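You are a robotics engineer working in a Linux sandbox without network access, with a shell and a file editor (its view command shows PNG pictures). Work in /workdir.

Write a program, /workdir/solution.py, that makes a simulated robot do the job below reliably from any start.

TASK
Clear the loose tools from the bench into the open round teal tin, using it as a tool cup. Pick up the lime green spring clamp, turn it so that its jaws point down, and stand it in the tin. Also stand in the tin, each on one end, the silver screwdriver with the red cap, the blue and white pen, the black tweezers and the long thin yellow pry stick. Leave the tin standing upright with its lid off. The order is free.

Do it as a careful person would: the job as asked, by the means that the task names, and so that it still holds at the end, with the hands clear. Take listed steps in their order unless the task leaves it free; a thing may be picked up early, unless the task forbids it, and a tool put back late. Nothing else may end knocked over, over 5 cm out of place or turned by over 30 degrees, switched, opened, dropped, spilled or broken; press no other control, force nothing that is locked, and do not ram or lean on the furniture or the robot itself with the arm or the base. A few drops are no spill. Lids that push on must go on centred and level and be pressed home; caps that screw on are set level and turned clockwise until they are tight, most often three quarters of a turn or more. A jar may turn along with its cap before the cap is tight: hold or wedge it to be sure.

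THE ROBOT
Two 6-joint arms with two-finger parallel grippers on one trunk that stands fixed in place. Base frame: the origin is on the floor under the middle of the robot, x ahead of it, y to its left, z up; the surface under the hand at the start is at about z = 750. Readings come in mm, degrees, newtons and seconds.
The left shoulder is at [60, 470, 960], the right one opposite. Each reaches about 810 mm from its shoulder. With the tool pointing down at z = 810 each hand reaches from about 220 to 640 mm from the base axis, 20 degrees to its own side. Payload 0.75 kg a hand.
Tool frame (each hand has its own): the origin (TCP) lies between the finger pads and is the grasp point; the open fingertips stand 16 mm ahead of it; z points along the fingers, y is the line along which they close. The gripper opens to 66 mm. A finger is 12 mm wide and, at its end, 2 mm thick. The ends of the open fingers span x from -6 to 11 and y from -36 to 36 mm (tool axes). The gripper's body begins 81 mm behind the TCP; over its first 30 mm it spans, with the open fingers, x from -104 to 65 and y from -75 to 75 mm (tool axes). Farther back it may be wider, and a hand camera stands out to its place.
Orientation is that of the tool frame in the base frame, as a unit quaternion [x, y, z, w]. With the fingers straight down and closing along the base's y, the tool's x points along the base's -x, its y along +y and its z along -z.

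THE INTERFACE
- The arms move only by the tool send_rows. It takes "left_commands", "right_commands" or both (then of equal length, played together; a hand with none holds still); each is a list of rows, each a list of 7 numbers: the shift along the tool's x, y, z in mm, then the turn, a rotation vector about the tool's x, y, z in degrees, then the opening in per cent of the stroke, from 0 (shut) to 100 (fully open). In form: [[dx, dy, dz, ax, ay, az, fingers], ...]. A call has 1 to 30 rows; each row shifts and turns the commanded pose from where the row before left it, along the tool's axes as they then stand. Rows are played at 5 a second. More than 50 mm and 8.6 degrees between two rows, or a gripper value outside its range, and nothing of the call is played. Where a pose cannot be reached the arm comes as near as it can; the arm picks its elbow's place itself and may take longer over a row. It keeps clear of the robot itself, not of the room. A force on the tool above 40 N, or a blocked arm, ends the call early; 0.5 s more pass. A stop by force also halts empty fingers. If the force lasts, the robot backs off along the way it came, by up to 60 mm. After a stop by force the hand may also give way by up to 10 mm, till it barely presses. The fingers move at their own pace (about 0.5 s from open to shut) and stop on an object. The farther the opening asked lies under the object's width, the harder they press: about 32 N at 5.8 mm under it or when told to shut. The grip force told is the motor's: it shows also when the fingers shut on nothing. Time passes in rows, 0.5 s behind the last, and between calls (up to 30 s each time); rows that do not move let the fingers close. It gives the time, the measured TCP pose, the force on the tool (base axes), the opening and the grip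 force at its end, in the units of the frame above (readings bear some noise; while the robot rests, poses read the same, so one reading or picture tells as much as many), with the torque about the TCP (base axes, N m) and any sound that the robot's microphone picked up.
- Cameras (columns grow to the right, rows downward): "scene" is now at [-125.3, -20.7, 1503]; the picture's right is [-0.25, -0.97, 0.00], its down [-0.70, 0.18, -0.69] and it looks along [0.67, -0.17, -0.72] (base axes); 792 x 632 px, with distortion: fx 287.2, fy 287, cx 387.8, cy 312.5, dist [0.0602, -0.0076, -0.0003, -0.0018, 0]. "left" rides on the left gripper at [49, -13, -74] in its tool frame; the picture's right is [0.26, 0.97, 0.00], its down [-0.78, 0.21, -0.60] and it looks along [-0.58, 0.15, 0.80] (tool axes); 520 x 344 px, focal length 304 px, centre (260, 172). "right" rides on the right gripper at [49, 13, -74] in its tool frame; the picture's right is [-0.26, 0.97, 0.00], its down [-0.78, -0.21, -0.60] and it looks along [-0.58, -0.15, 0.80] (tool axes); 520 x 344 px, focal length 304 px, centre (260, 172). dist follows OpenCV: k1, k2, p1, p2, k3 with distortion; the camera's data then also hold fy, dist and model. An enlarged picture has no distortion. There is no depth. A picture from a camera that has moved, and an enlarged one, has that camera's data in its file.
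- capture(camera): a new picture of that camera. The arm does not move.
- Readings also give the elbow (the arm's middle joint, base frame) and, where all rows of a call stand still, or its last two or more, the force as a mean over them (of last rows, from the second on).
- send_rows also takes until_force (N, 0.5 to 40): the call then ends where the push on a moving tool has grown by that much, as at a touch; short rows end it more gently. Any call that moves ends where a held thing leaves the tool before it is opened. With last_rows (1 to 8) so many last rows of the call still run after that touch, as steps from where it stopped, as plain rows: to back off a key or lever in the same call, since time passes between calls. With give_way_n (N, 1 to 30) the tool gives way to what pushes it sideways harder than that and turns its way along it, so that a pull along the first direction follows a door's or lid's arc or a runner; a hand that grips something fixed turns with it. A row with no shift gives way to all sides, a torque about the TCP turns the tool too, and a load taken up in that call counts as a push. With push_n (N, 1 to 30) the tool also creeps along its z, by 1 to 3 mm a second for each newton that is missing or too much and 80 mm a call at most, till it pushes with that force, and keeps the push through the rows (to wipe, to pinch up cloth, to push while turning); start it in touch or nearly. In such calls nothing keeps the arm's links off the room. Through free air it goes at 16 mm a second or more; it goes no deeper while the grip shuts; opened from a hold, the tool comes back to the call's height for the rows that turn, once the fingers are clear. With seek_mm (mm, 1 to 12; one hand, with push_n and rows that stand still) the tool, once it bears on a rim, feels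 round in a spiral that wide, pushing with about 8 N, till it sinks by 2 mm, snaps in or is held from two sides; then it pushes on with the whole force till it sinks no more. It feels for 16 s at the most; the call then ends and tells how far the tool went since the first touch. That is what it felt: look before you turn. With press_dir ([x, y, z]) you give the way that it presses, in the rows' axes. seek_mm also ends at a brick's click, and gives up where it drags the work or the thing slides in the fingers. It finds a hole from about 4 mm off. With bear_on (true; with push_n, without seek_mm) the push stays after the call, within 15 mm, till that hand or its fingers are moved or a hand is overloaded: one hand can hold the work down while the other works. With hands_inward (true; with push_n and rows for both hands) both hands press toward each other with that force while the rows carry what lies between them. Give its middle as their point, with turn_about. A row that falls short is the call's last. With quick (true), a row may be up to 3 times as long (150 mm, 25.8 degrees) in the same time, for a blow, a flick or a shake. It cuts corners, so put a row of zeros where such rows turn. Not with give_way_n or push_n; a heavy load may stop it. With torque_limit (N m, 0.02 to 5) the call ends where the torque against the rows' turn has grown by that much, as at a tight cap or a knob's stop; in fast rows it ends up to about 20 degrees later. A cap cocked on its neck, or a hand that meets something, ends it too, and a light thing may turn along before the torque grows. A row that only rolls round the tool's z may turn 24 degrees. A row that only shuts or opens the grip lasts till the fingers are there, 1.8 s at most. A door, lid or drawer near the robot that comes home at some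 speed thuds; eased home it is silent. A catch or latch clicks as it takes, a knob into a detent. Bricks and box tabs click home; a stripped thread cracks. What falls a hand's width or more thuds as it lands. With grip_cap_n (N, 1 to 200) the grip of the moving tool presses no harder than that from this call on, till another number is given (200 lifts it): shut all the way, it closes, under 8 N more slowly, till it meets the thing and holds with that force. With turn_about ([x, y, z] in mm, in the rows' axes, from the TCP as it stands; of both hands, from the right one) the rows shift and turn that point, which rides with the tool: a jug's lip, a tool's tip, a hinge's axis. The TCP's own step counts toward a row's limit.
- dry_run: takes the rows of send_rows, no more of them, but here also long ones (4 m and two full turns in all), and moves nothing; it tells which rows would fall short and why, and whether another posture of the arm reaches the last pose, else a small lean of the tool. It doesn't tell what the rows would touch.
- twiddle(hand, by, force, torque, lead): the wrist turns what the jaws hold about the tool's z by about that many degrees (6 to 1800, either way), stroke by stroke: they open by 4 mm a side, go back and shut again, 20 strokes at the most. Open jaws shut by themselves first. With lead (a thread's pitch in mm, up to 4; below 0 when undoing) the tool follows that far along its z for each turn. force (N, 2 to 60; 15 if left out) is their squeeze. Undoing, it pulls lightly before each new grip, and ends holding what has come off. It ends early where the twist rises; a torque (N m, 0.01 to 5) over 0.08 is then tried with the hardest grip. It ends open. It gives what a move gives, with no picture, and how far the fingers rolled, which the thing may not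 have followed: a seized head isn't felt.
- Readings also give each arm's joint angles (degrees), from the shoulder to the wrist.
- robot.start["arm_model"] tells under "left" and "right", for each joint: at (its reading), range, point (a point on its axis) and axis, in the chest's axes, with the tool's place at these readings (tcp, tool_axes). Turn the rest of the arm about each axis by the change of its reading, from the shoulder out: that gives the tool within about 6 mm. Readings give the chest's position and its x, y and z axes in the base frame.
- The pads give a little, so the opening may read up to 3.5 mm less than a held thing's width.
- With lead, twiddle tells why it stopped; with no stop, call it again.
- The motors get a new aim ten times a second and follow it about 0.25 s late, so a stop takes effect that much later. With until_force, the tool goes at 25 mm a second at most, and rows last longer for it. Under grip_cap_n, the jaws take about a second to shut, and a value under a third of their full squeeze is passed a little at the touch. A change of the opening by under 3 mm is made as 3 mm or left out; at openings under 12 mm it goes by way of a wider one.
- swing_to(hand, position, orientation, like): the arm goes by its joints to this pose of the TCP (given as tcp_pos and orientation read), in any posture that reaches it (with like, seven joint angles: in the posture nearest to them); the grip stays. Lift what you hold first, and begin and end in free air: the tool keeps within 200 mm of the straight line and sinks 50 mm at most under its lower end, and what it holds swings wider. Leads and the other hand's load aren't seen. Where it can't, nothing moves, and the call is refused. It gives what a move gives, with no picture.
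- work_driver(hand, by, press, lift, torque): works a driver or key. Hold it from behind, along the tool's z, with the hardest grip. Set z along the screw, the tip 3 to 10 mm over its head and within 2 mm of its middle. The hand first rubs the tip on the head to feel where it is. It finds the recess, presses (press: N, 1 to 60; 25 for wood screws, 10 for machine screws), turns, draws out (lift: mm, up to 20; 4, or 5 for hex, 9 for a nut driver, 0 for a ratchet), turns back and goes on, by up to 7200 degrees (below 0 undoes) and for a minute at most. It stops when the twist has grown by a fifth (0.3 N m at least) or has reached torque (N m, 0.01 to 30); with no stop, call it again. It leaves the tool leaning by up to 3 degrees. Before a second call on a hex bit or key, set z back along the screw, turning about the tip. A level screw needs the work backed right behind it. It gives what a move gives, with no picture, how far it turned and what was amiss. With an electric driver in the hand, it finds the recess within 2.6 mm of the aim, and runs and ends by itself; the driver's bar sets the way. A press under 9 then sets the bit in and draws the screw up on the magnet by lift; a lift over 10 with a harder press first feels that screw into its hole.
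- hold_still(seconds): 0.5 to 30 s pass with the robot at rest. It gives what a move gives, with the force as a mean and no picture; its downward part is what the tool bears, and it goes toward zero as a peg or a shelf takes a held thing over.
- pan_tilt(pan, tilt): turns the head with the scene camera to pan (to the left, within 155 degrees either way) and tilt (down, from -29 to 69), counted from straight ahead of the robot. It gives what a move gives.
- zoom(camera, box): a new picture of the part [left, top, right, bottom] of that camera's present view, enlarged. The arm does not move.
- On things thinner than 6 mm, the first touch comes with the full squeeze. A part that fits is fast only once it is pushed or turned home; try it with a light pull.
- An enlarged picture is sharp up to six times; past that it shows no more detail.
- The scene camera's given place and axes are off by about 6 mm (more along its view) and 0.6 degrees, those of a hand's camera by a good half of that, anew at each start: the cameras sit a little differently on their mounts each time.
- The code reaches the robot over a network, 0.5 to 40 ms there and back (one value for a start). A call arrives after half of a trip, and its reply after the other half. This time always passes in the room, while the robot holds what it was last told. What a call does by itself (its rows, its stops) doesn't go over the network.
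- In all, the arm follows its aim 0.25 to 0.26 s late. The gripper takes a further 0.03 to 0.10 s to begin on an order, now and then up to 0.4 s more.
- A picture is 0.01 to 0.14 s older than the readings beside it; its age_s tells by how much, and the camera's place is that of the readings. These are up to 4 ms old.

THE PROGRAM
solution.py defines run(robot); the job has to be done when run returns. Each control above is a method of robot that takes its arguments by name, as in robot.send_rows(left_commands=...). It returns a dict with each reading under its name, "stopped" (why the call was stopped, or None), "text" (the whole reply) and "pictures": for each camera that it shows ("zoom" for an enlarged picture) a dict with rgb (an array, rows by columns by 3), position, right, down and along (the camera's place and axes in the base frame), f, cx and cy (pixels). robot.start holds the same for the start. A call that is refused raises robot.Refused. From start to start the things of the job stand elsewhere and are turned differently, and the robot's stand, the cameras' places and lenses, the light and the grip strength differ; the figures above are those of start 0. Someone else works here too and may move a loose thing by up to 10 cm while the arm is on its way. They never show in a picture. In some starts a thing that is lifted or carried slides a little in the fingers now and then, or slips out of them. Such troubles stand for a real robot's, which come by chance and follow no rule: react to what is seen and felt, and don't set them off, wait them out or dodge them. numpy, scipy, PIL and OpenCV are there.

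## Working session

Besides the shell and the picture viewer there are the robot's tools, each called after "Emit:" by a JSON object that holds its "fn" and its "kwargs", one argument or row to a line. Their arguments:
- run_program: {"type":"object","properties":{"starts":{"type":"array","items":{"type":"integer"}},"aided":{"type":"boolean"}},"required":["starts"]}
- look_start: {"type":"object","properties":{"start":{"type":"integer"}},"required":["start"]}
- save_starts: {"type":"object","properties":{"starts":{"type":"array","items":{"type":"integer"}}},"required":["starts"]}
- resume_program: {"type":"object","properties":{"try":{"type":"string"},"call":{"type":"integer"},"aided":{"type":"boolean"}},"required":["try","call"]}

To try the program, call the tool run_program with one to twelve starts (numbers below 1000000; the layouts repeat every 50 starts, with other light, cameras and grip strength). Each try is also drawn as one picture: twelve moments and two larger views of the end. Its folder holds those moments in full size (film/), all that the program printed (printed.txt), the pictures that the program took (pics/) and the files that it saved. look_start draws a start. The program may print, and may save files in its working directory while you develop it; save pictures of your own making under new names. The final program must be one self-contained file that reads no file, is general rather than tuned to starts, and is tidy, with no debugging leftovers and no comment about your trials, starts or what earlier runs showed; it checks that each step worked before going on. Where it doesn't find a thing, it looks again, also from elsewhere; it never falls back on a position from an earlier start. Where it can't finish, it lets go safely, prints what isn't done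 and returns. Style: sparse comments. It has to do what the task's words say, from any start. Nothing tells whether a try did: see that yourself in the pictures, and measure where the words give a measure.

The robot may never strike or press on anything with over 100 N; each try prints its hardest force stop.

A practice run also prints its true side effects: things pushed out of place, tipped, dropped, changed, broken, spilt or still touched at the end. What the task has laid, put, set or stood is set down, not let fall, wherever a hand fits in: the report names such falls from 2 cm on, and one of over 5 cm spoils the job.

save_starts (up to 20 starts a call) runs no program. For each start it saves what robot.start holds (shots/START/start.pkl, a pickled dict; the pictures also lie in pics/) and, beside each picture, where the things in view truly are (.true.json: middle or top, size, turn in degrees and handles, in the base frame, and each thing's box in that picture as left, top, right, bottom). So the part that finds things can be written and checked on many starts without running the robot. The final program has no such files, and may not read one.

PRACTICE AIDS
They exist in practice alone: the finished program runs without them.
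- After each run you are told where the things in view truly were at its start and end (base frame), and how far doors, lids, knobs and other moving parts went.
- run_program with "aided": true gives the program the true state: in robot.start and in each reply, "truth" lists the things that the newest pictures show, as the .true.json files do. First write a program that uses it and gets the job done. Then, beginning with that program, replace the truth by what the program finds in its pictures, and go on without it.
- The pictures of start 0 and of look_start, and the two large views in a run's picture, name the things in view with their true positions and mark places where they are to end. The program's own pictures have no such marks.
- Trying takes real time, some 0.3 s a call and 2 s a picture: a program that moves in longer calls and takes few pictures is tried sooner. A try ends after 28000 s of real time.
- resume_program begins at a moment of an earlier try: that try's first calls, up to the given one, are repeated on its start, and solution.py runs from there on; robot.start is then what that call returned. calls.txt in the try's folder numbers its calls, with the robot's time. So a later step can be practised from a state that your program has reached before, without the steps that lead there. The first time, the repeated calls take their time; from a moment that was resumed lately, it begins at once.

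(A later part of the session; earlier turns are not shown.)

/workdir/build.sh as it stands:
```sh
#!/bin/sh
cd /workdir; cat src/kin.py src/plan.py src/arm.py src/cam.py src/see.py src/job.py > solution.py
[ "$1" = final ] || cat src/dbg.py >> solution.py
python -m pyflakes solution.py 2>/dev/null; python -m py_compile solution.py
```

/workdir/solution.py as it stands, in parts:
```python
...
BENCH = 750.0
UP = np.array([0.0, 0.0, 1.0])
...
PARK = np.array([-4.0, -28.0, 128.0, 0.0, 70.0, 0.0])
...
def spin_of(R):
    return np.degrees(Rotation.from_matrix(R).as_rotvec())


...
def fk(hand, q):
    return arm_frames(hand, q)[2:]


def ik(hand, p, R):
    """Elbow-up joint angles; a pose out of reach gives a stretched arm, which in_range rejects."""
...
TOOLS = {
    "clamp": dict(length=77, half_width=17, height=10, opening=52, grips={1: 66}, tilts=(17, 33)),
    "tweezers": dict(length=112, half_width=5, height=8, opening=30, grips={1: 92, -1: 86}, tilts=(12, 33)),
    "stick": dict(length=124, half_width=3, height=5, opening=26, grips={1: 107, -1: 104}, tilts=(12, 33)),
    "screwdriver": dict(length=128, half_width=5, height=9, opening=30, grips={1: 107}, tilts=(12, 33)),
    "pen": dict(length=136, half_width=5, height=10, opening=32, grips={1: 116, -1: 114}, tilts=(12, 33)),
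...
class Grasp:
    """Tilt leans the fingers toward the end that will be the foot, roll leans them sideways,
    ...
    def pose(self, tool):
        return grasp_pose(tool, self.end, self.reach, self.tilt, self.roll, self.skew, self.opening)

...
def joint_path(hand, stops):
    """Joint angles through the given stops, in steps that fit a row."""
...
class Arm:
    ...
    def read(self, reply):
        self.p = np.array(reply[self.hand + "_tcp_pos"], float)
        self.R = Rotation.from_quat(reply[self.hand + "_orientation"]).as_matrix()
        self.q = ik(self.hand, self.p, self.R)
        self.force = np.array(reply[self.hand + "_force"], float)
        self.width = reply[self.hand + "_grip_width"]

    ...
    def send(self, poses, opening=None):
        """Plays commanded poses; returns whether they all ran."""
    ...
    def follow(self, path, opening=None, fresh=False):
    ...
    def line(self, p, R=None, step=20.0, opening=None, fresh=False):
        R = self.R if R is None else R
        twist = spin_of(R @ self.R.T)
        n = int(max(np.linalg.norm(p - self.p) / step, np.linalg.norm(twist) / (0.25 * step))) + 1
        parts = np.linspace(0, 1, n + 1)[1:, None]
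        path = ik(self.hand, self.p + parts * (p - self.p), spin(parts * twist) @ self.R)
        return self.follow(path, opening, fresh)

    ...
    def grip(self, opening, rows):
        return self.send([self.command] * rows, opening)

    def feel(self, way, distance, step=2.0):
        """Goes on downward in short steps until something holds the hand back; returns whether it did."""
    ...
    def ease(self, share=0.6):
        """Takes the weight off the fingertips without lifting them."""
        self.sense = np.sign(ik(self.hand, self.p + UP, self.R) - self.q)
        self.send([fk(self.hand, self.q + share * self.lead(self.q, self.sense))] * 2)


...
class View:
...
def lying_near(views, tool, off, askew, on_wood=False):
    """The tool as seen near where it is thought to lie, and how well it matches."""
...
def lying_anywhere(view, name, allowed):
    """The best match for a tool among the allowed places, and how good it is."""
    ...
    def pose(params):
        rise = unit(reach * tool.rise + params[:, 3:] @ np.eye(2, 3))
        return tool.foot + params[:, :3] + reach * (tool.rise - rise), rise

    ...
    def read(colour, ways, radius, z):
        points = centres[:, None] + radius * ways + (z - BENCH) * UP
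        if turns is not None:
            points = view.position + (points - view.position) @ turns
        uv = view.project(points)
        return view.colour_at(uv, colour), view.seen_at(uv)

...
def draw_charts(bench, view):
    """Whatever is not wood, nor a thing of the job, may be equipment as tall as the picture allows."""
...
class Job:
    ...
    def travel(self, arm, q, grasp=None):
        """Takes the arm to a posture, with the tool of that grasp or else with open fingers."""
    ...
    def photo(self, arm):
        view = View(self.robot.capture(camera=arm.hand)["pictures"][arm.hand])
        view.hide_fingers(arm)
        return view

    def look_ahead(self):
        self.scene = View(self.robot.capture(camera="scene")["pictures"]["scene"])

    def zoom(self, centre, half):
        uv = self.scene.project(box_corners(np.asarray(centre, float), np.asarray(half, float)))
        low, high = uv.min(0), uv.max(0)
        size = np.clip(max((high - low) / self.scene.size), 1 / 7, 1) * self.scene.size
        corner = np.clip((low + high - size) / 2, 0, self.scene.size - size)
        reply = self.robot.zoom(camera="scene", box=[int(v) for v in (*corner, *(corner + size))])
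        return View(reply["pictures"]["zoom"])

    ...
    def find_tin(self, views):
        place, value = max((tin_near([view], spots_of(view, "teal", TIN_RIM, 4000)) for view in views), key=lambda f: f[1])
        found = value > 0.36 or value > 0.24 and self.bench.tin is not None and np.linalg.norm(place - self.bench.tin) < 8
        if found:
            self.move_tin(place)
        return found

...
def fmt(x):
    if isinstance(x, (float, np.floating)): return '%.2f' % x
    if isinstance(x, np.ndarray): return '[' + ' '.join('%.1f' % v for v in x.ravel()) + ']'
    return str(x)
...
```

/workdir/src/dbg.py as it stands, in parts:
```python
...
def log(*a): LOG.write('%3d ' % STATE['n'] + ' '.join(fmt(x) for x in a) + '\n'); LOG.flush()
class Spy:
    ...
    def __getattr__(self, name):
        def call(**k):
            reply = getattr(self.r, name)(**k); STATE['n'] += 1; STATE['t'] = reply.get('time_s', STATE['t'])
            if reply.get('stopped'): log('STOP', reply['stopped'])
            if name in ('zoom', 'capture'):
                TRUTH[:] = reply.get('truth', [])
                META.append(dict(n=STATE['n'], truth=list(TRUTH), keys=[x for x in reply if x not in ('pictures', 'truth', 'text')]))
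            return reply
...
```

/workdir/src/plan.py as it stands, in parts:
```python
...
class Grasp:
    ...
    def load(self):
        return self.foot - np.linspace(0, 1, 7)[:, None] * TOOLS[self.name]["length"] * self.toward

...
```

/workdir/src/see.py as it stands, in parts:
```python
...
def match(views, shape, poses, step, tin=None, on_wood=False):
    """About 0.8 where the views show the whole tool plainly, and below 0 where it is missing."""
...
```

```bash
cd /workdir && python ev.py runs/013_start9; grep -E 'PICK|lifted' runs/013_start9/log.txt | cut -c1-70 | paste - - ; grep -E '<pick' runs/013_start9/trace.txt | awk '/feel<pick/{l=$0;next} /ease<pick/&&l{print l;l=""} {print}' | grep -v -e 'travel' | cut -c1-112 | sed -n '/^ *[3-4][0-9][0-9] /p' | tail -44
```

```text
013_start9 relay claR claL z5 relay tweL tweL z-1 stiL z1 scrL z2 relay penR penL <505:notin 28> z1 t=667
 20 PICK clamp right [1.0 32.0 24.0 0.0 0.0 0.8]	 40   lifted 22.00 grip z -0.74
 71 PICK clamp left [1.0 66.0 22.3 -12.0 0.0 2.2]	 89   lifted 15.00 grip z -1.65
151 PICK tweezers left [1.0 56.0 -24.0 -6.0 0.0 1.6]	170   lifted 4.10 grip z 0.93
199 PICK tweezers left [1.0 92.0 19.0 0.0 0.0 0.2]	218   lifted 3.20 grip z -0.47
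283 PICK stick left [1.0 107.0 19.0 0.0 0.0 0.3]	304   lifted 3.70 grip z 0.53
354 PICK screwdriver left [1.0 107.0 12.0 6.0 12.0 2.2]	372   lifted 5.20 grip z 0.71
420 PICK pen right [-1.0 68.0 12.0 0.0 0.0 0.4]	440   lifted 7.60 grip z -0.18
456 PICK pen left [1.0 116.0 12.0 0.0 0.0 0.4]	474   lifted 9.50 grip z 5.02
300 l grip<pick      p [535.7 387.2 766.9] cmd-p [3.3 0.5 7.2] F [8.8 -0.1 -3.8] w 14.0/14 g 0 q [ 2 42 87 25 54
301 l line<pick      p [535.7 385.9 766.3] cmd-p [-3.7 1.2 -10.7] F [8.8 2.4 9.8] w 13.6/14 g 0 q [ 2 42 87 26 5
302 l ease<pick      p [534.2 385.8 766.7] cmd-p [2.9 0.2 7.3] F [17.3 -0.1 -4.2] w 14.3/14 g 1 q [ 1 42 87 27 5
303 l grip<pick      p [533.1 385.3 766.8] cmd-p [4.0 0.7 7.2] F [9.4 0.3 -0.5] w 3.7/0 g 21 q [ 1 42 88 27 54 7
304 l line<pick      p [529.5 383.2 816.4] cmd-p [8.6 2.3 16.2] F [-3.2 -0.5 -9.0] w 3.7/0 g 21 q [ 1 36 88 26 6
357 l line<pick      p [523.1 113.4 791.5] cmd-p [-2.5 -0.0 -8.1] F [6.1 -3.1 4.5] w 36.0/36 g 0 q [33 58 48 14 
358 l line<pick      p [522.5 113.3 782.3] cmd-p [-3.1 0.4 -8.0] F [5.3 -2.3 5.2] w 36.0/36 g 0 q [33 59 48 14 7
366 l feel<pick      p [521.6 113.1 769.0] cmd-p [0.4 -0.4 -8.7] F [-28.0 18.3 8.8] w 37.1/36 g 2 q [33 60 48 14
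367 l ease<pick      p [520.9 113.3 769.5] cmd-p [4.5 -2.3 13.1] F [2.5 -1.7 -5.1] w 36.0/36 g 0 q [33 60 47 14 
368 l grip<pick      p [520.7 112.9 769.9] cmd-p [4.7 -1.9 12.7] F [10.9 -7.3 -4.8] w 15.9/16 g 0 q [33 60 47 14
369 l line<pick      p [521.6 112.3 768.0] cmd-p [-0.3 1.1 -7.8] F [-25.1 16.5 6.7] w 16.6/16 g 1 q [33 61 47 14
370 l ease<pick      p [521.2 112.8 768.6] cmd-p [4.2 -2.6 13.0] F [-6.0 3.7 -5.3] w 15.9/16 g 0 q [33 61 47 14 
371 l grip<pick      p [521.1 112.3 769.1] cmd-p [4.3 -2.1 12.5] F [11.0 -8.0 1.3] w 5.2/0 g 21 q [33 61 47 15 7
372 l line<pick      p [519.9 113.2 818.8] cmd-p [5.8 -3.2 23.0] F [1.6 -1.8 -7.5] w 5.2/0 g 21 q [33 57 45 14 7
424 r line<pick      p [562.3 -181.4 788.8] cmd-p [-1.5 -3.9 -8.8] F [3.2 1.0 5.5] w 32.0/32 g 0 q [  32   50   
425 r line<pick      p [561.4 -182.7 780.5] cmd-p [0.3 -6.5 -8.9] F [3.4 2.6 5.3] w 32.0/32 g 0 q [  32   50   6
434 r feel<pick      p [561.1 -183.5 766.3] cmd-p [2.1 -2.9 -10.7] F [-20.4 -13.6 10.8] w 31.5/32 g 0 q [  31   
435 r ease<pick      p [560.3 -182.1 766.2] cmd-p [4.4 1.1 12.8] F [10.0 4.6 -5.8] w 32.0/32 g 0 q [  32   52   
436 r grip<pick      p [559.0 -180.3 766.3] cmd-p [5.7 -0.7 12.7] F [9.2 6.4 -4.8] w 18.0/18 g 0 q [  32   52   
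437 r line<pick      p [559.6 -177.3 765.9] cmd-p [-0.5 -2.2 -8.9] F [-7.8 -5.2 7.0] w 17.9/18 g 0 q [  32   52 
438 r ease<pick      p [558.5 -175.8 765.8] cmd-p [4.7 1.1 12.9] F [6.0 3.5 -5.5] w 18.0/18 g 0 q [  32   52   6
439 r grip<pick      p [557.0 -175.5 766.2] cmd-p [6.2 0.8 12.5] F [-3.6 -2.7 -0.4] w 7.6/0 g 21 q [  32   52   
440 r line<pick      p [554.9 -174.6 815.4] cmd-p [6.3 2.4 22.2] F [0.6 0.5 -9.0] w 7.6/0 g 21 q [  32   47   64
459 l line<pick      p [431.7 0.1 788.5] cmd-p [-1.4 -4.0 -4.4] F [-14.0 17.7 3.0] w 32.0/32 g 0 q [ 50  54  56 
460 l line<pick      p [431.0 -0.5 781.4] cmd-p [-3.9 -0.3 -9.3] F [3.8 -4.7 5.1] w 32.0/32 g 0 q [ 50  55  56  
468 l feel<pick      p [430.8 -0.5 768.2] cmd-p [-2.4 -1.2 -10.1] F [-19.2 23.2 10.0] w 31.7/32 g 0 q [ 51  56  
469 l ease<pick      p [430.9 -0.2 768.4] cmd-p [2.9 -3.5 13.4] F [-3.1 3.3 -4.7] w 32.0/32 g 0 q [ 50  56  56  
470 l grip<pick      p [430.7 0.4 769.0] cmd-p [3.1 -4.1 12.8] F [-3.4 2.4 -4.0] w 18.0/18 g 0 q [ 50  56  56   
471 l line<pick      p [431.9 0.2 768.1] cmd-p [-0.4 0.3 -8.5] F [-11.2 13.5 7.9] w 18.1/18 g 0 q [ 50  56  56  
472 l ease<pick      p [431.5 0.9 768.3] cmd-p [3.4 -3.9 13.4] F [-3.9 2.0 -5.0] w 18.0/18 g 0 q [ 50  56  56   
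473 l grip<pick      p [432.6 0.6 771.4] cmd-p [2.3 -3.6 10.3] F [-8.3 8.3 -3.4] w 9.6/0 g 21 q [ 50  56  55   4
474 l line<pick      p [432.6 1.9 821.2] cmd-p [3.7 -4.8 23.1] F [-2.9 2.1 -9.3] w 9.5/0 g 21 q [ 50  52  54   4
```

```bash
cd /workdir && cat > src/exp.py <<'E'

def close_variant(self, arm, grasp, v):
    first = max(14, grasp.opening - 0.5 * abs(grasp.skew) - 14)
    if v == 'A':
        arm.ease(); arm.grip(first, 2); arm.line(arm.p - 4 * UP, fresh=True); arm.ease()
    if v == 'B':
        arm.send([(arm.command[0] + (arm.p[2] - arm.command[0][2]) * UP, arm.command[1])] * 2)
    if v == 'C':
        pass
    if v == 'D':
        arm.send([(arm.command[0] + 2 * UP, arm.command[1])], first); arm.grip(first, 2)
    z = arm.p
    arm.grip(0, 4)
    return arm.p - z

def experiment(self):
    for arm in self.arms.values():
        arm.follow(joint_path(arm.hand, [arm.q, PARK]), 66)
    self.look_ahead()
    b = self.bench
    views = [self.zoom((480, y, BENCH), (205, 260, 0)) for y in (-170, 280)]
    self.find_tin(views); draw_charts(b, self.scene)
    tool = max((lying_anywhere(v, TOOL, lambda p: p[:, 0] < 620) for v in views), key=lambda f: f[1])[0]
    b.lying[TOOL] = tool; draw_charts(b, self.scene)
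    arm = self.arms['left']
    out = []
    for v in VARIANTS:
        grasp = Grasp('left', TOOL, 1, TOOLS[TOOL]['grips'][1], 12, 0, 0, TOOLS[TOOL]['opening'])
        p, R = grasp.pose(tool)
        if not out: self.travel(arm, ik(arm.hand, p + 50 * UP, R))
        else: arm.line(p + 50 * UP, R, opening=66)
        seen, value = lying_near([self.photo(arm)], tool, 16, 6)
        if value < 0.18: print('lost'); break
        for _ in range(3):
            p, R = grasp.pose(seen)
            arm.line(p + 22 * UP, R, step=10, opening=grasp.opening)
            arm.line(p + 14 * UP, R, step=5)
            seen, value = lying_near([self.photo(arm)], seen, 5, 2.5)
            if np.linalg.norm((grasp.pose(seen)[0] - arm.p)[:2]) < 3: break
        tool = seen
        arm.feel(-UP, 26)
        p0 = arm.p
        rise = close_variant(self, arm, grasp, v)
        w, F, p1, R1 = arm.width, arm.force, arm.p, arm.R
        self.photo(arm)
        arm.line(arm.p + 30 * UP, step=10, fresh=True)
        out.append(v)
        print(v, 'rise %.1f' % rise[2], 'total', fmt(p1 - p0), 'w %.1f %.1f' % (w, arm.width), '|F| %.0f' % np.linalg.norm(F))
        arm.line(p1 + 10 * UP, R1, step=10); arm.feel(-UP, 20); arm.ease(); arm.grip(30, 3); arm.line(arm.p + 30 * UP, step=12, fresh=True)
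Job.run = experiment
Job.report = lambda self: None
TOOL = 'pen'; VARIANTS = 'ABCD' * 3
E
./build.sh; cat src/exp.py >> solution.py; grep -n SURVEY runs/013_start9/log.txt | cut -c1-24
```

```text
1: 20 SURVEY t=33 tin 0.
10: 71 SURVEY t=101 tin 
25:151 SURVEY t=196 tin 
35:199 SURVEY t=262 tin 
52:283 SURVEY t=358 tin 
71:354 SURVEY t=434 tin 
92:420 SURVEY t=511 tin 
101:456 SURVEY t=560 tin
135:555 SURVEY t=667 tin
```

Emit:
{"fn": "resume_program", "kwargs": {
  "try": "runs/013_start9",
  "call": 453,
  "aided": true
}}

```text
start 9: the program ran to its end; ended at 815 s after 314 calls; force stops 0; side effects: none; picture: runs/014_start9/film.png
truly, at the start (base frame, mm): lime spring clamp middle [549.0, -87.0, 755.0], turned -151.0 degrees; teal tin top [608.0, 66.0, 754.0], turned 86.0 degrees; red capped screwdriver middle [478.0, 95.0, 755.0], turned 28.0 degrees; blue pen middle [571.0, -178.0, 755.0], turned -168.0 degrees; black tweezers middle [642.0, 279.0, 754.0], turned -179.0 degrees; yellow pry stick middle [525.0, 341.0, 752.0], turned 84.0 degrees; red capped screwdriver swivel middle [535.0, 125.0, 755.0], turned to -0.0 degrees (shut 0.0, open 360.0); clamp arm middle [541.0, -73.0, 755.0], turned to -0.0 degrees (shut 0.0, open 28.0); teal tin middle [608.0, 66.0, 781.0], turned 86.0 degrees; teal tin lid middle [600.0, 330.0, 755.0], turned -90.0 degrees; black tweezers leg middle [642.0, 283.0, 754.0], turned to -0.0 degrees (shut 0.0, open 4.0); glue brush middle [670.0, -112.0, 754.0], turned -90.0 degrees; heat dial middle [703.0, 114.0, 779.0], turned to 0.0 degrees (shut 0.0, open 180.0); heating plate switch middle [713.0, 260.0, 782.0], turned to -9.0 degrees (shut -9.0, open 9.0); test button middle [695.0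, -25.0, 773.0], slid to -0.0 (shut 0.0, open 2.0); shielded earpiece speaker middle [697.0, 330.0, 754.0], turned -88.0 degrees
truly, at the end (base frame, mm): lime spring clamp middle [620.0, 58.0, 792.0], turned -58.0 degrees; teal tin top [607.0, 65.0, 754.0], turned 86.0 degrees; red capped screwdriver middle [595.0, 75.0, 803.0], turned 100.0 degrees; blue pen middle [489.0, -14.0, 755.0], turned -84.0 degrees; black tweezers middle [617.0, 68.0, 799.0], turned -176.0 degrees; yellow pry stick middle [621.0, 64.0, 804.0], turned 8.0 degrees; clamp arm middle [606.0, 50.0, 793.0], turned to -0.0 degrees (shut 0.0, open 28.0); teal tin middle [607.0, 65.0, 781.0], turned 86.0 degrees; black tweezers leg middle [617.0, 73.0, 799.0], turned to -0.0 degrees (shut 0.0, open 4.0); red capped screwdriver swivel middle [589.0, 112.0, 856.0], turned to -19.1 degrees (shut 0.0, open 360.0); heat dial middle [703.0, 114.0, 779.0], turned to 0.0 degrees (shut 0.0, open 180.0); glue brush middle [670.0, -112.0, 754.0], turned -90.0 degrees; speaker tester middle [725.0, 5.0, 763.0], turned -90.0 degrees; charging pad middle [745.0, -118.0, 755.0], turned -90.0 degrees; logic board middle [685.0, -210.0, 751.0], turned -86.0 degrees; teal tin lid middle [600.0, 330.0, 755.0], turned -90.0 degrees
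truly, parts that move: red capped screwdriver swivel turns from 0 (shut) to 360 (open) degrees: -0 at the start, -19.1 to 0.6 on the way, -19.1 at the end; clamp arm turns from 0 (shut) to 28 (open) degrees: -0 at the start, -0 to 28 on the way, -0 at the end; black tweezers leg turns from 0 (shut) to 4 (open) degrees: -0 at the start, -0 to 3.9 on the way, -0 at the end; heat dial turns from 0 (shut) to 180 (open) degrees: 0 at the start, 0 to 0 on the way, 0 at the end; heating plate switch turns from -9 (shut) to 9 (open) degrees: -9 at the start, -9 to -9 on the way, -9 at the end; test button slides from 0 (shut) to 2 (open) mm: -0 at the start, -0 to -0 on the way, -0 at the end; curing button slides from 0 (shut) to 2 (open) mm: -0 at the start, -0 to -0 on the way, -0 at the end; cleaner lid turns from 0 (shut) to 105 (open) degrees: -0 at the start, -0 to -0 on the way, -0 at the end
A rise 0.1 total [5.5 1.1 1.5] w 9.6 9.6 |F| 20
B rise -0.3 total [-3.0 -1.8 -0.3] w 9.5 9.5 |F| 9
C rise 0.1 total [1.8 -0.7 0.1] w 9.6 9.6 |F| 16
D rise 0.0 total [-0.4 -1.4 -0.1] w 9.5 9.5 |F| 27
A rise 0.1 total [4.0 2.5 0.5] w 9.5 9.5 |F| 17
B rise 0.0 total [1.1 -0.1 0.1] w 9.6 9.5 |F| 14
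C rise 0.0 total [-0.1 -0.3 0.0] w 9.6 9.5 |F| 20
D rise -0.1 total [0.6 0.6 -0.4] w 9.6 9.5 |F| 14
A rise 0.4 total [3.9 3.8 0.9] w 9.6 9.5 |F| 12
B rise 2.4 total [-1.1 -0.2 1.5] w 0.0 0.0 |F| 18
C rise 0.1 total [1.2 0.1 0.1] w 9.5 9.5 |F| 11
D rise 0.0 total [1.5 0.7 0.0] w 9.6 9.5 |F| 26
```

```bash
cd /workdir && grep -n 'close_variant' runs/014_start9/trace.txt | grep -e 'w 0.0' -B3 | cut -c1-130; python - <<'E'
import pickle
M=pickle.load(open('/workdir/runs/014_start9/meta.pkl','rb'))
for m in M[-16:]:
    t=[t for t in m['truth'] if 'pen' in t['name']] 
    print(m['n'],[f['tag'] for f in m.get('fits',[])],[(x.get('middle'),x.get('turn')) for x in t])
E
```

```text
199:229 l ease<close_variant p [466.0 24.2 768.6] cmd-p [2.6 -4.3 13.6] F [5.1 -4.7 -0.5] w 18.5/18 g 0 q [ 46  58  53   5  59 145
200:230 l grip<close_variant p [466.6 24.6 769.0] cmd-p [2.0 -4.7 13.2] F [-8.3 8.8 0.7] w 9.6/0 g 21 q [ 46  58  53   5  59 146]
218:251 l close_variant<experiment p [472.2 23.8 776.2] cmd-p [-1.6 -0.0 0.9] F [6.6 -7.2 3.6] w 31.5/32 g 0 q [ 45  58  50   8  6
219:252 l grip<close_variant p [471.6 23.0 778.6] cmd-p [-1.0 0.8 -1.5] F [11.6 -11.6 6.2] w 0.0/0 g 16 q [ 45  58  51   8  61 142
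177 [] [(None, None)]
189 ['near'] [(None, None)]
192 ['near'] [(None, None)]
202 [] [(None, None)]
214 ['near'] [(None, None)]
217 ['near'] [(None, None)]
231 [] [(None, None)]
244 ['near'] [(None, None)]
247 ['near'] [(None, None)]
253 [] [(None, None)]
265 ['near'] [(None, None)]
268 ['near'] [(None, None)]
279 [] [(None, None)]
291 ['near'] [(None, None)]
294 ['near'] [(None, None)]
305 [] [(None, None)]
```

```bash
cd /workdir && awk '$1>=222 && $1<=279' runs/014_start9/trace.txt | cut -c1-105 | sed 's/<experiment//' | grep -v -e '^23[3-9]' -e '^25[4-9]' -e '^26[0-4]'
```

```text
222 l feel p [462.5 20.9 771.4] cmd-p [-1.3 -0.3 -1.7] F [-1.5 1.8 3.8] w 31.5/32 g 0 q [ 46  
223 l feel p [463.0 20.3 771.3] cmd-p [-2.1 0.4 -3.6] F [4.9 -5.0 4.4] w 31.5/32 g 0 q [ 46  5
224 l feel p [462.6 20.7 769.0] cmd-p [-2.1 0.4 -3.3] F [5.6 -5.6 5.0] w 31.5/32 g 0 q [ 46  5
225 l feel p [462.7 20.8 768.1] cmd-p [-2.5 0.5 -4.4] F [11.7 -11.3 9.3] w 31.7/32 g 0 q [ 46 
226 l ease<close_variant p [462.8 22.1 769.0] cmd-p [3.2 -4.2 12.9] F [-13.0 12.6 -1.3] w 31.5/32 g 0 q [
227 l grip<close_variant p [464.3 21.8 770.6] cmd-p [1.7 -3.9 11.3] F [-13.0 13.2 -0.8] w 18.5/18 g 0 q [
228 l line<close_variant p [465.3 22.8 768.3] cmd-p [-0.3 -0.8 -7.2] F [-14.2 15.8 10.7] w 19.1/18 g 1 q 
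229 l ease<close_variant p [466.0 24.2 768.6] cmd-p [2.6 -4.3 13.6] F [5.1 -4.7 -0.5] w 18.5/18 g 0 q [ 4
230 l grip<close_variant p [466.6 24.6 769.0] cmd-p [2.0 -4.7 13.2] F [-8.3 8.8 0.7] w 9.6/0 g 21 q [ 46 
232 l line p [466.4 27.4 794.6] cmd-p [4.7 -6.7 27.6] F [-2.7 3.2 -7.9] w 9.5/0 g 21 q [ 46  5
240 l ease p [468.0 25.9 769.5] cmd-p [3.0 -4.1 12.8] F [-8.3 8.7 -1.3] w 9.5/0 g 22 q [ 46  5
241 l grip p [468.6 26.2 769.8] cmd-p [2.4 -4.4 12.5] F [-6.7 6.0 -1.3] w 30.5/30 g 0 q [ 46  
242 l line p [469.3 29.2 795.1] cmd-p [3.8 -6.9 27.9] F [4.1 -3.6 -7.0] w 30.5/30 g 0 q [ 46  
243 l line p [459.4 23.2 815.8] cmd-p [-0.1 -5.1 23.6] F [20.3 -21.2 -4.1] w 65.5/66 g 0 q [ 4
245 l line p [469.3 26.5 783.6] cmd-p [1.7 -2.6 1.9] F [-18.9 18.6 3.7] w 31.5/32 g 0 q [ 45  
246 l line p [470.1 25.7 778.6] cmd-p [1.4 -2.7 1.8] F [-17.8 17.8 3.6] w 31.5/32 g 0 q [ 45  
248 l feel p [471.1 24.9 777.0] cmd-p [0.4 -1.9 1.4] F [-8.6 8.4 3.9] w 31.5/32 g 0 q [ 45  58
249 l feel p [472.0 23.9 777.3] cmd-p [-0.8 -0.7 -0.9] F [-5.6 5.2 4.7] w 31.5/32 g 0 q [ 45  
250 l feel p [472.7 23.2 777.1] cmd-p [-2.1 0.6 -2.7] F [2.9 -3.3 5.5] w 31.5/32 g 0 q [ 45  5
251 l close_variant p [472.2 23.8 776.2] cmd-p [-1.6 -0.0 0.9] F [6.6 -7.2 3.6] w 31.5/32 g 0 
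252 l grip<close_variant p [471.6 23.0 778.6] cmd-p [-1.0 0.8 -1.5] F [11.6 -11.6 6.2] w 0.0/0 g 16 q [ 4
266 l line p [473.5 27.8 785.0] cmd-p [1.9 -3.5 1.1] F [-18.7 17.7 3.5] w 32.0/32 g 0 q [ 45  
267 l line p [474.3 27.0 779.5] cmd-p [1.6 -4.1 1.7] F [-19.6 18.9 4.6] w 32.0/32 g 0 q [ 45  
269 l feel p [475.7 26.0 777.9] cmd-p [0.2 -3.1 1.3] F [-18.6 18.7 4.9] w 32.0/32 g 0 q [ 45  
270 l feel p [476.4 24.7 777.7] cmd-p [-0.9 -1.5 -0.5] F [-12.1 12.1 3.8] w 32.0/32 g 0 q [ 45
271 l feel p [476.2 24.7 776.8] cmd-p [-1.3 -0.8 -1.6] F [-2.9 1.5 5.1] w 32.0/32 g 0 q [ 45  
272 l feel p [476.1 25.1 774.0] cmd-p [-1.8 -0.5 -0.8] F [6.0 -6.9 4.3] w 32.0/32 g 0 q [ 45  
273 l feel p [476.5 24.8 773.6] cmd-p [-2.8 0.3 -2.4] F [5.4 -4.8 4.3] w 32.0/32 g 0 q [ 45  5
274 l feel p [475.0 26.1 769.8] cmd-p [-1.9 -0.3 -0.6] F [6.6 -7.3 4.0] w 32.0/32 g 0 q [ 45  
275 l feel p [474.9 26.5 768.3] cmd-p [-2.0 -0.4 -1.1] F [10.2 -9.6 5.8] w 31.9/32 g 0 q [ 45 
276 l feel p [475.0 26.5 768.2] cmd-p [-2.3 -0.3 -3.0] F [3.4 -3.8 7.2] w 31.7/32 g 0 q [ 45  
277 l feel p [475.3 26.5 768.1] cmd-p [-2.8 -0.1 -4.9] F [13.5 -11.9 10.3] w 31.2/32 g 0 q [ 4
278 l grip<close_variant p [476.5 26.6 768.2] cmd-p [-4.0 -0.2 -5.0] F [5.6 -4.7 8.3] w 9.5/0 g 21 q [ 44
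```

```bash
cd /workdir && python - <<'E'
s=open('src/dbg.py').read()
s=s.replace("""            if reply.get('stopped'): log""","""            if name not in ('zoom', 'capture'):
                import re
                shape = re.sub(r'[-0-9.]+', '#', reply['text'])
                for line in shape.splitlines():
                    if line not in STATE.setdefault('lines', set()) and name == 'send_rows' and STATE['n'] > 2 or 'short' in line or 'reach' in line:
                        log('TEXT', reply['text'].splitlines()[shape.splitlines().index(line)][:300])
                    STATE['lines'].add(line)
            if reply.get('stopped'): log""")
open('src/dbg.py','w').write(s)
E
cat > src/exp.py <<'E'

def experiment(self):
    arm = self.arms['left']
    arm.follow(joint_path(arm.hand, [arm.q, PARK]), 66)
    def show(tag): print(tag, fmt(arm.p), 'cmd-p', fmt(arm.command[0] - arm.p), fmt(spin_of(arm.command[1] @ arm.R.T)))
    show('park')
    q = np.array([10, 30, 30, 0, 60, 0.])
    arm.follow(joint_path(arm.hand, [arm.q, q]), 66); show('far')
    p, R = arm.command
    arm.send([(p + [20, 0, 0], R), (p + [40, 0, 0], R), (p + [60, 0, 0], R)]); show('beyond')
    arm.send([(p + [30, 0, 0], R), (p, R)]); show('back')
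    arm.follow(joint_path(arm.hand, [arm.q, PARK]), 66); show('park')
    r = self.robot.send_rows(left_commands=[[0, 0, 0, 0, 0, 0, 100]]); print(r['text']); print([k for k in r])
    p, R = fk('left', PARK + [5, 0, 0, 0, 0, 0])
    r = self.robot.swing_to(hand='left', position=list(p), orientation=list(Rotation.from_matrix(R).as_quat())); print(r['text'][:300])
    arm.command = (p, R); arm.read(r); show('swung')
    arm.send([arm.command] * 2); show('still')
    arm.follow(joint_path(arm.hand, [arm.q, q]), 66, fresh=True); show('far')
Job.run = experiment
Job.report = lambda self: None
E
./build.sh; cat src/exp.py >> solution.py
```

```text
(no output)
```

Emit:
{"fn": "run_program", "kwargs": {
  "starts": [9],
  "aided": true
}}

```text
start 9: the program ran to its end; ended at 21 s after 9 calls; force stops 0; side effects: none; picture: runs/015_start9/film.png
truly, at the start (base frame, mm): lime spring clamp middle [549.0, -87.0, 755.0], turned -151.0 degrees; teal tin top [608.0, 66.0, 754.0], turned 86.0 degrees; red capped screwdriver middle [478.0, 95.0, 755.0], turned 28.0 degrees; blue pen middle [571.0, -178.0, 755.0], turned -168.0 degrees; black tweezers middle [642.0, 279.0, 754.0], turned -179.0 degrees; yellow pry stick middle [525.0, 341.0, 752.0], turned 84.0 degrees; red capped screwdriver swivel middle [535.0, 125.0, 755.0], turned to -0.0 degrees (shut 0.0, open 360.0); clamp arm middle [541.0, -73.0, 755.0], turned to -0.0 degrees (shut 0.0, open 28.0); teal tin middle [608.0, 66.0, 781.0], turned 86.0 degrees; teal tin lid middle [600.0, 330.0, 755.0], turned -90.0 degrees; black tweezers leg middle [642.0, 283.0, 754.0], turned to -0.0 degrees (shut 0.0, open 4.0); glue brush middle [670.0, -112.0, 754.0], turned -90.0 degrees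; heat dial middle [703.0, 114.0, 779.0], turned to 0.0 degrees (shut 0.0, open 180.0); heating plate switch middle [713.0, 260.0, 782.0], turned to -9.0 degrees (shut -9.0, open 9.0); test button middle [695.0, -25.0, 773.0], slid to -0.0 (shut 0.0, open 2.0); shielded earpiece speaker middle [697.0, 330.0, 754.0], turned -88.0 degrees
truly, at the end (base frame, mm): lime spring clamp middle [549.0, -87.0, 755.0], turned -151.0 degrees; teal tin top [608.0, 66.0, 754.0], turned 86.0 degrees; red capped screwdriver middle [478.0, 95.0, 755.0], turned 28.0 degrees; blue pen middle [571.0, -178.0, 755.0], turned -168.0 degrees; black tweezers middle [642.0, 279.0, 754.0], turned -179.0 degrees; yellow pry stick middle [525.0, 341.0, 752.0], turned 84.0 degrees; clamp arm middle [541.0, -73.0, 755.0], turned to -0.0 degrees (shut 0.0, open 28.0); blue shelf tray middle [960.0, 470.0, 1004.0], turned -90.0 degrees; red capped screwdriver swivel middle [535.0, 125.0, 755.0], turned to -0.0 degrees (shut 0.0, open 360.0); teal tin middle [608.0, 66.0, 781.0], turned 86.0 degrees; glue brush middle [670.0, -112.0, 754.0], turned -90.0 degrees; test button middle [695.0, -25.0, 773.0], slid to -0.0 (shut 0.0, open 2.0); logic board middle [685.0, -210.0, 751.0], turned -86.0 degrees; heating plate switch middle [713.0, 260.0, 782.0], turned to -9.0 degrees (shut -9.0, open 9.0)
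truly, parts that move: red capped screwdriver swivel turns from 0 (shut) to 360 (open) degrees: -0 at the start, -0 to -0 on the way, -0 at the end; clamp arm turns from 0 (shut) to 28 (open) degrees: -0 at the start, -0 to -0 on the way, -0 at the end; black tweezers leg turns from 0 (shut) to 4 (open) degrees: -0 at the start, -0 to -0 on the way, -0 at the end; heat dial turns from 0 (shut) to 180 (open) degrees: 0 at the start, 0 to 0 on the way, 0 at the end; heating plate switch turns from -9 (shut) to 9 (open) degrees: -9 at the start, -9 to -9 on the way, -9 at the end; test button slides from 0 (shut) to 2 (open) mm: -0 at the start, -0 to -0 on the way, -0 at the end
park [301.3 486.2 1004.5] cmd-p [-0.7 1.3 1.1] [0.8 -0.6 -0.1]
far [688.2 363.2 1235.0] cmd-p [0.7 -5.1 0.4] [0.7 -0.7 -0.2]
beyond [699.1 360.7 1231.5] cmd-p [49.8 -2.6 3.9] [0.6 -0.6 -0.1]
back [646.6 360.9 1224.1] cmd-p [42.3 -2.8 11.3] [0.3 -1.1 -0.1]
park [250.4 484.9 1004.4] cmd-p [47.9 0.7 0.7] [0.9 0.2 -0.2]
time_s: 14.7
left_tcp_pos: [249.8, 484.9, 1004.4]
left_orientation: [-0.034, 0.995, -0.01, 0.09]
left_force: [11.9, -0.3, 4.0]
left_mean force: [11.27, -0.47, 4.05]
left_moment: [0.16, -0.36, 0.0]
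left_grip_width: 66.0
left_finger_force: 0.2
left_joint angles: [-6.5, -39.3, 0.0, 134.9, 2.0, 74.3, -3.0]
left_elbow: [-83.0, 453.9, 1229.9]
right_tcp_pos: [342.5, -88.1, 991.2]
right_orientation: [0.0, 1.0, -0.005, -0.005]
right_force: [-2.0, -2.2, -1.1]
right_mean force: [-1.86, -2.34, -0.68]
right_moment: [0.04, -0.12, 0.0]
right_grip_width: 66.0
right_finger_force: 0.1
right_joint angles: [53.5, 24.5, 0.0, 68.9, 0.1, 87.5, 53.5]
right_elbow: [166.0, -327.1, 1208.0]
left joints allow a turn about the tool's z of: [170.0, -170.0]
chest position: [0.0, 0.0, 960.0]
chest axes: [[1.0, 0.0, 0.0], [0.0, 1.0, 0.0], [0.0, 0.0, 1.0]]
head pan, tilt: [-4.0, 52.4]
['stopped', 'text', 'time_s', 'left_tcp_pos', 'left_orientation', 'left_force', 'left_mean force', 'left_moment', 'left_grip_width', 'left_finger_force', 'left_joint angles', 'left_elbow', 'right_tcp_pos', 'right_orientation', 'right_force', 'right_mean force', 'right_moment', 'right_grip_width', 'right_finger_force', 'right_joint angles', 'right_elbow', "left joints allow a turn about the tool's z of", 'chest position', 'chest axes', 'head pan, tilt', 'truth', 'pictures']
time_s: 15.7
left_tcp_pos: [296.7, 466.4, 999.6]
left_orientation: [0.007, 0.997, -0.002, 0.078]
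left_force: [-10.2, 1.7, -4.3]
left_moment: [-0.07, 0.42, -0.01]
left_grip_width: 66.0
left_finger_force: 0.1
left_joint angles: [0.7, -28.1, 0.0, 128.8, 0.3, 70.4, -0.2]
left_elbow: [-29.1, 470.9, 1252.
swung [296.7 466.4 999.6] cmd-p [5.6 -0.6 4.4] [0.1 -1.1 -0.2]
still [297.8 466.4 999.9] cmd-p [4.5 -0.6 4.1] [0.1 -1.1 -0.2]
far [690.2 359.3 1224.3] cmd-p [-1.4 -1.3 11.1] [-0.2 -1.6 -0.0]
```

```bash
cd /workdir && grep TEXT runs/015_start9/log.txt | cut -c1-400; cat runs/015_start9/calls.txt; cat runs/015_start9/trace.txt | cut -c1-150
```

```text
  3 TEXT left hand out of reach, approached as far as the arm can: row 1 (row 1: the arm is stretched; short by 11.0 mm and 0.0 degrees)
  6 TEXT left_mean force: [11.27, -0.47, 4.05]
  6 TEXT right_mean force: [-1.86, -2.34, -0.68]
1 3.2 s send_rows
2 7.9 s send_rows
3 8.7 s send_rows
4 9.7 s send_rows
5 14.0 s send_rows
6 14.7 s send_rows
7 15.7 s swing_to
8 16.6 s send_rows
9 21.3 s send_rows
  1 l experiment<run p [301.3 486.2 1004.5] cmd-p [-0.7 1.3 1.1] F [11.2 -0.7 6.1] w 66.0/66 g 0 q [ -4 -28 128   1  70  -1]
  2 l experiment<run p [688.2 363.2 1235.0] cmd-p [0.7 -5.1 0.4] F [-25.2 4.8 -16.9] w 66.0/66 g 0 q [10 31 29  0 61  1]
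  3 l experiment<run p [699.1 360.7 1231.5] cmd-p [49.8 -2.6 3.9] F [-14.2 2.8 -7.1] w 66.0/66 g 0 q [10 37 18  0 65  1]
  4 l experiment<run p [646.6 360.9 1224.1] cmd-p [42.3 -2.8 11.3] F [20.6 -2.7 13.0] w 66.0/66 g 0 q [11 16 55 -1 50  2]
  5 l experiment<run p [250.4 484.9 1004.4] cmd-p [47.9 0.7 0.7] F [10.5 0.1 3.5] w 66.0/66 g 0 q [ -6 -39 135   2  74  -3]
  7 l experiment<run p [296.7 466.4 999.6] cmd-p [1.6 19.2 5.5] F [-10.2 1.7 -4.3] w 66.0/66 g 0 q [  1 -28 129   0  70   0]
  8 l experiment<run p [297.8 466.4 999.9] cmd-p [4.5 -0.6 4.1] F [-10.1 1.0 -4.3] w 66.0/66 g 0 q [  1 -28 129   0  70   0]
  9 l experiment<run p [690.2 359.3 1224.3] cmd-p [-1.4 -1.3 11.1] F [-15.1 2.6 -8.0] w 66.0/66 g 0 q [10 31 30  0 60  0]
```

```bash
cd /workdir && cat > src/exp.py <<'E'

def experiment(self):
    arm = self.arms['left']
    def show(tag): print(tag, fmt(arm.p), 'cmd-p', fmt(arm.command[0] - arm.p), fmt(spin_of(arm.command[1] @ arm.R.T)))
    q0 = np.array([0, 0, 100, -10, 50, -10.]); q = np.array([10, 30, 50, 0, 60, 0.])
    def visit():
        arm.follow(joint_path(arm.hand, [arm.q, q0]), 66, fresh=True); arm.follow(joint_path(arm.hand, [arm.q, q]), 66, fresh=True); show('far')
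    arm.follow(joint_path(arm.hand, [arm.q, PARK]), 66)
    visit(); visit()
    for k in range(2):
        if k: arm.follow(joint_path(arm.hand, [arm.q, PARK]), 66)
        p, R = fk('left', PARK)
        r = self.robot.swing_to(hand='left', position=list(p), orientation=list(Rotation.from_matrix(R).as_quat()), like=[-4, -28, 0, 128, 0, 70, 0])
        print([l for l in r['text'].splitlines() if ':' not in l[:30] or not l.startswith(('left_', 'right_', 'chest', 'head'))])
        arm.command = (p, R); arm.read(r); show('swung'); arm.command = (arm.p, arm.R)
        visit()
    p, R = arm.command
    arm.send([(p + [120, 0, 0], R)]); arm.command = (arm.p, arm.R); show('beyond')
    visit()
Job.run = experiment
Job.report = lambda self: None
E
./build.sh; cat src/exp.py >> solution.py
```

```text
(no output)
```

Emit:
{"fn": "resume_program", "kwargs": {
  "try": "runs/015_start9",
  "call": 0
}}

```text
refused: call: 1 to 9 in that try
```

Emit:
{"fn": "run_program", "kwargs": {
  "starts": [9],
  "aided": true
}}

```text
start 9: the program ran to its end; ended at 34 s after 15 calls; force stops 0; side effects: none; picture: runs/016_start9/film.png
truly, at the start (base frame, mm): lime spring clamp middle [549.0, -87.0, 755.0], turned -151.0 degrees; teal tin top [608.0, 66.0, 754.0], turned 86.0 degrees; red capped screwdriver middle [478.0, 95.0, 755.0], turned 28.0 degrees; blue pen middle [571.0, -178.0, 755.0], turned -168.0 degrees; black tweezers middle [642.0, 279.0, 754.0], turned -179.0 degrees; yellow pry stick middle [525.0, 341.0, 752.0], turned 84.0 degrees; red capped screwdriver swivel middle [535.0, 125.0, 755.0], turned to -0.0 degrees (shut 0.0, open 360.0); clamp arm middle [541.0, -73.0, 755.0], turned to -0.0 degrees (shut 0.0, open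 28.0); teal tin middle [608.0, 66.0, 781.0], turned 86.0 degrees; teal tin lid middle [600.0, 330.0, 755.0], turned -90.0 degrees; black tweezers leg middle [642.0, 283.0, 754.0], turned to -0.0 degrees (shut 0.0, open 4.0); glue brush middle [670.0, -112.0, 754.0], turned -90.0 degrees; heat dial middle [703.0, 114.0, 779.0], turned to 0.0 degrees (shut 0.0, open 180.0); heating plate switch middle [713.0, 260.0, 782.0], turned to -9.0 degrees (shut -9.0, open 9.0); test button middle [695.0, -25.0, 773.0], slid to -0.0 (shut 0.0, open 2.0); shielded earpiece speaker middle [697.0, 330.0, 754.0], turned -88.0 degrees
truly, at the end (base frame, mm): lime spring clamp middle [549.0, -87.0, 755.0], turned -151.0 degrees; teal tin top [608.0, 66.0, 754.0], turned 86.0 degrees; red capped screwdriver middle [478.0, 95.0, 755.0], turned 28.0 degrees; blue pen middle [571.0, -178.0, 755.0], turned -168.0 degrees; black tweezers middle [642.0, 279.0, 754.0], turned -179.0 degrees; yellow pry stick middle [525.0, 341.0, 752.0], turned 84.0 degrees; clamp arm middle [541.0, -73.0, 755.0], turned to -0.0 degrees (shut 0.0, open 28.0); blue shelf tray middle [960.0, 470.0, 1004.0], turned -90.0 degrees; heating plate switch middle [713.0, 260.0, 782.0], turned to -9.0 degrees (shut -9.0, open 9.0); shielded earpiece speaker middle [697.0, 330.0, 754.0], turned -88.0 degrees; clear mixed flex bag middle [723.0, 332.0, 754.0]; slim earpiece speaker middle [725.0, 331.0, 753.0], turned -91.0 degrees; teal tin lid middle [600.0, 330.0, 755.0], turned -90.0 degrees; charging port middle [746.0, 332.0, 754.0], turned 91.0 degrees; black tweezers leg middle [642.0, 283.0, 754.0], turned to -0.0 degrees (shut 0.0, open 4.0); black transformer middle [854.0, 445.0, 797.0], turned -104.0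 degrees
truly, parts that move: red capped screwdriver swivel turns from 0 (shut) to 360 (open) degrees: -0 at the start, -0 to -0 on the way, -0 at the end; clamp arm turns from 0 (shut) to 28 (open) degrees: -0 at the start, -0 to -0 on the way, -0 at the end; black tweezers leg turns from 0 (shut) to 4 (open) degrees: -0 at the start, -0 to -0 on the way, -0 at the end; heat dial turns from 0 (shut) to 180 (open) degrees: 0 at the start, 0 to 0 on the way, 0 at the end; heating plate switch turns from -9 (shut) to 9 (open) degrees: -9 at the start, -9 to -9 on the way, -9 at the end; test button slides from 0 (shut) to 2 (open) mm: -0 at the start, -0 to -0 on the way, -0 at the end
far [675.0 363.1 1082.7] cmd-p [2.4 -4.3 0.0] [0.3 -0.5 -0.2]
far [674.0 362.4 1082.3] cmd-p [3.4 -3.6 0.4] [0.2 -0.4 -0.1]
['time_s: 14.5']
swung [304.8 486.0 1000.2] cmd-p [-3.1 0.9 3.8] [0.0 -0.8 0.3]
far [672.7 363.4 1080.5] cmd-p [4.7 -4.6 2.2] [-0.7 -0.6 -0.4]
['time_s: 23.6']
swung [297.9 487.2 1001.2] cmd-p [3.8 -0.3 2.8] [0.1 -0.5 -0.0]
far [679.5 360.7 1077.8] cmd-p [-2.1 -1.9 4.9] [-0.6 -0.8 -0.3]
beyond [714.7 357.0 1081.0] cmd-p [0.0 0.0 0.0] [0.0 0.0 0.0]
far [676.5 363.1 1079.0] cmd-p [0.9 -4.3 3.7] [-0.1 -0.3 -0.2]
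```

```bash
cd /workdir && cat > fe.py <<'E'
import sys,re
for d in sys.argv[1:]:
    seq=[];prev=None
    for l in open(d+'/trace.txt'):
        m=re.match(r'\s*(\d+) (\w) (\S+)\s+p \[(.*?)\] cmd-p \[(.*?)\] F \[(.*?)\]',l); n,h,who=m.group(1,2,3)
        p,c,F=[[float(x) for x in m.group(k).split()] for k in (4,5,6)]
        if who.startswith('feel'):
            if not seq: seq=[prev]; tag=who[5:9]
            seq.append((p[2],-c[2],F[2]))
        elif seq:
            print(n,tag,' '.join('%.0f/%.0f'%(b,f) for z,b,f in seq[-13:]),'dz',' '.join('%.1f'%(a[0]-b[0]) for a,b in zip(seq[-4:],seq[-3:]))); seq=[]
        prev=(p[2],-c[2],F[2])
E
python fe.py runs/013_start9
```

```text
35 pick 10/4 10/6 7/5 9/6 8/5 7/5 8/7 10/7 12/11 dz 1.0 0.1 0.1
50 lay 8/4 9/5 7/5 8/6 8/5 7/5 8/7 10/8 dz 2.5 1.3 0.1
84 pick 7/4 5/5 5/5 3/5 3/5 2/6 4/7 6/8 dz 2.8 -0.2 0.1
126 lowe 8/5 8/6 4/5 2/4 2/5 2/6 1/6 0/5 1/5 4/6 2/6 3/8 6/8 dz 4.1 2.5 0.3
165 pick 8/4 5/4 4/4 2/5 4/6 6/8 dz 3.6 0.5 -0.2
179 lay 8/4 6/4 6/4 4/4 6/7 7/8 9/9 dz 0.2 1.0 0.6
213 pick 9/4 8/5 8/5 9/6 8/4 7/5 6/7 8/8 10/11 dz 3.1 0.0 0.2
259 lowe 8/4 8/4 8/4 8/5 9/4 7/4 9/5 8/4 9/4 8/4 8/4 8/4 11/7 dz 2.7 2.9 0.3
299 pick 3/5 4/5 4/5 4/6 4/5 5/6 5/5 6/4 6/4 7/7 9/10 dz 1.7 1.1 0.1
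344 lowe 7/5 9/5 8/5 9/5 9/5 9/5 8/5 8/4 9/4 9/5 7/6 10/7 12/9 dz 5.1 0.2 0.3
367 pick 8/5 8/4 7/4 5/4 3/4 4/6 7/7 9/9 dz 0.7 -0.2 0.0
410 lowe 8/4 7/4 8/4 8/5 7/5 5/5 6/5 6/5 7/5 3/6 2/7 4/9 7/9 dz 3.8 1.6 0.3
435 pick 9/5 8/6 8/5 7/5 6/6 5/6 7/8 9/8 11/11 dz 0.1 0.1 0.0
450 lay 10/4 8/5 8/5 8/4 9/6 9/7 11/8 dz 1.5 1.3 0.3
469 pick 9/5 8/5 8/4 8/4 7/4 7/4 8/8 10/10 dz 2.2 0.4 0.2
505 lowe 9/5 9/4 9/4 9/4 9/4 10/4 10/4 11/6 12/4 12/6 13/6 14/6 16/7 dz 1.3 2.2 1.2
545 lowe 9/5 9/4 9/6 9/5 9/5 9/5 9/3 10/5 9/5 9/4 10/6 11/5 14/9 dz 2.4 1.2 0.4
```

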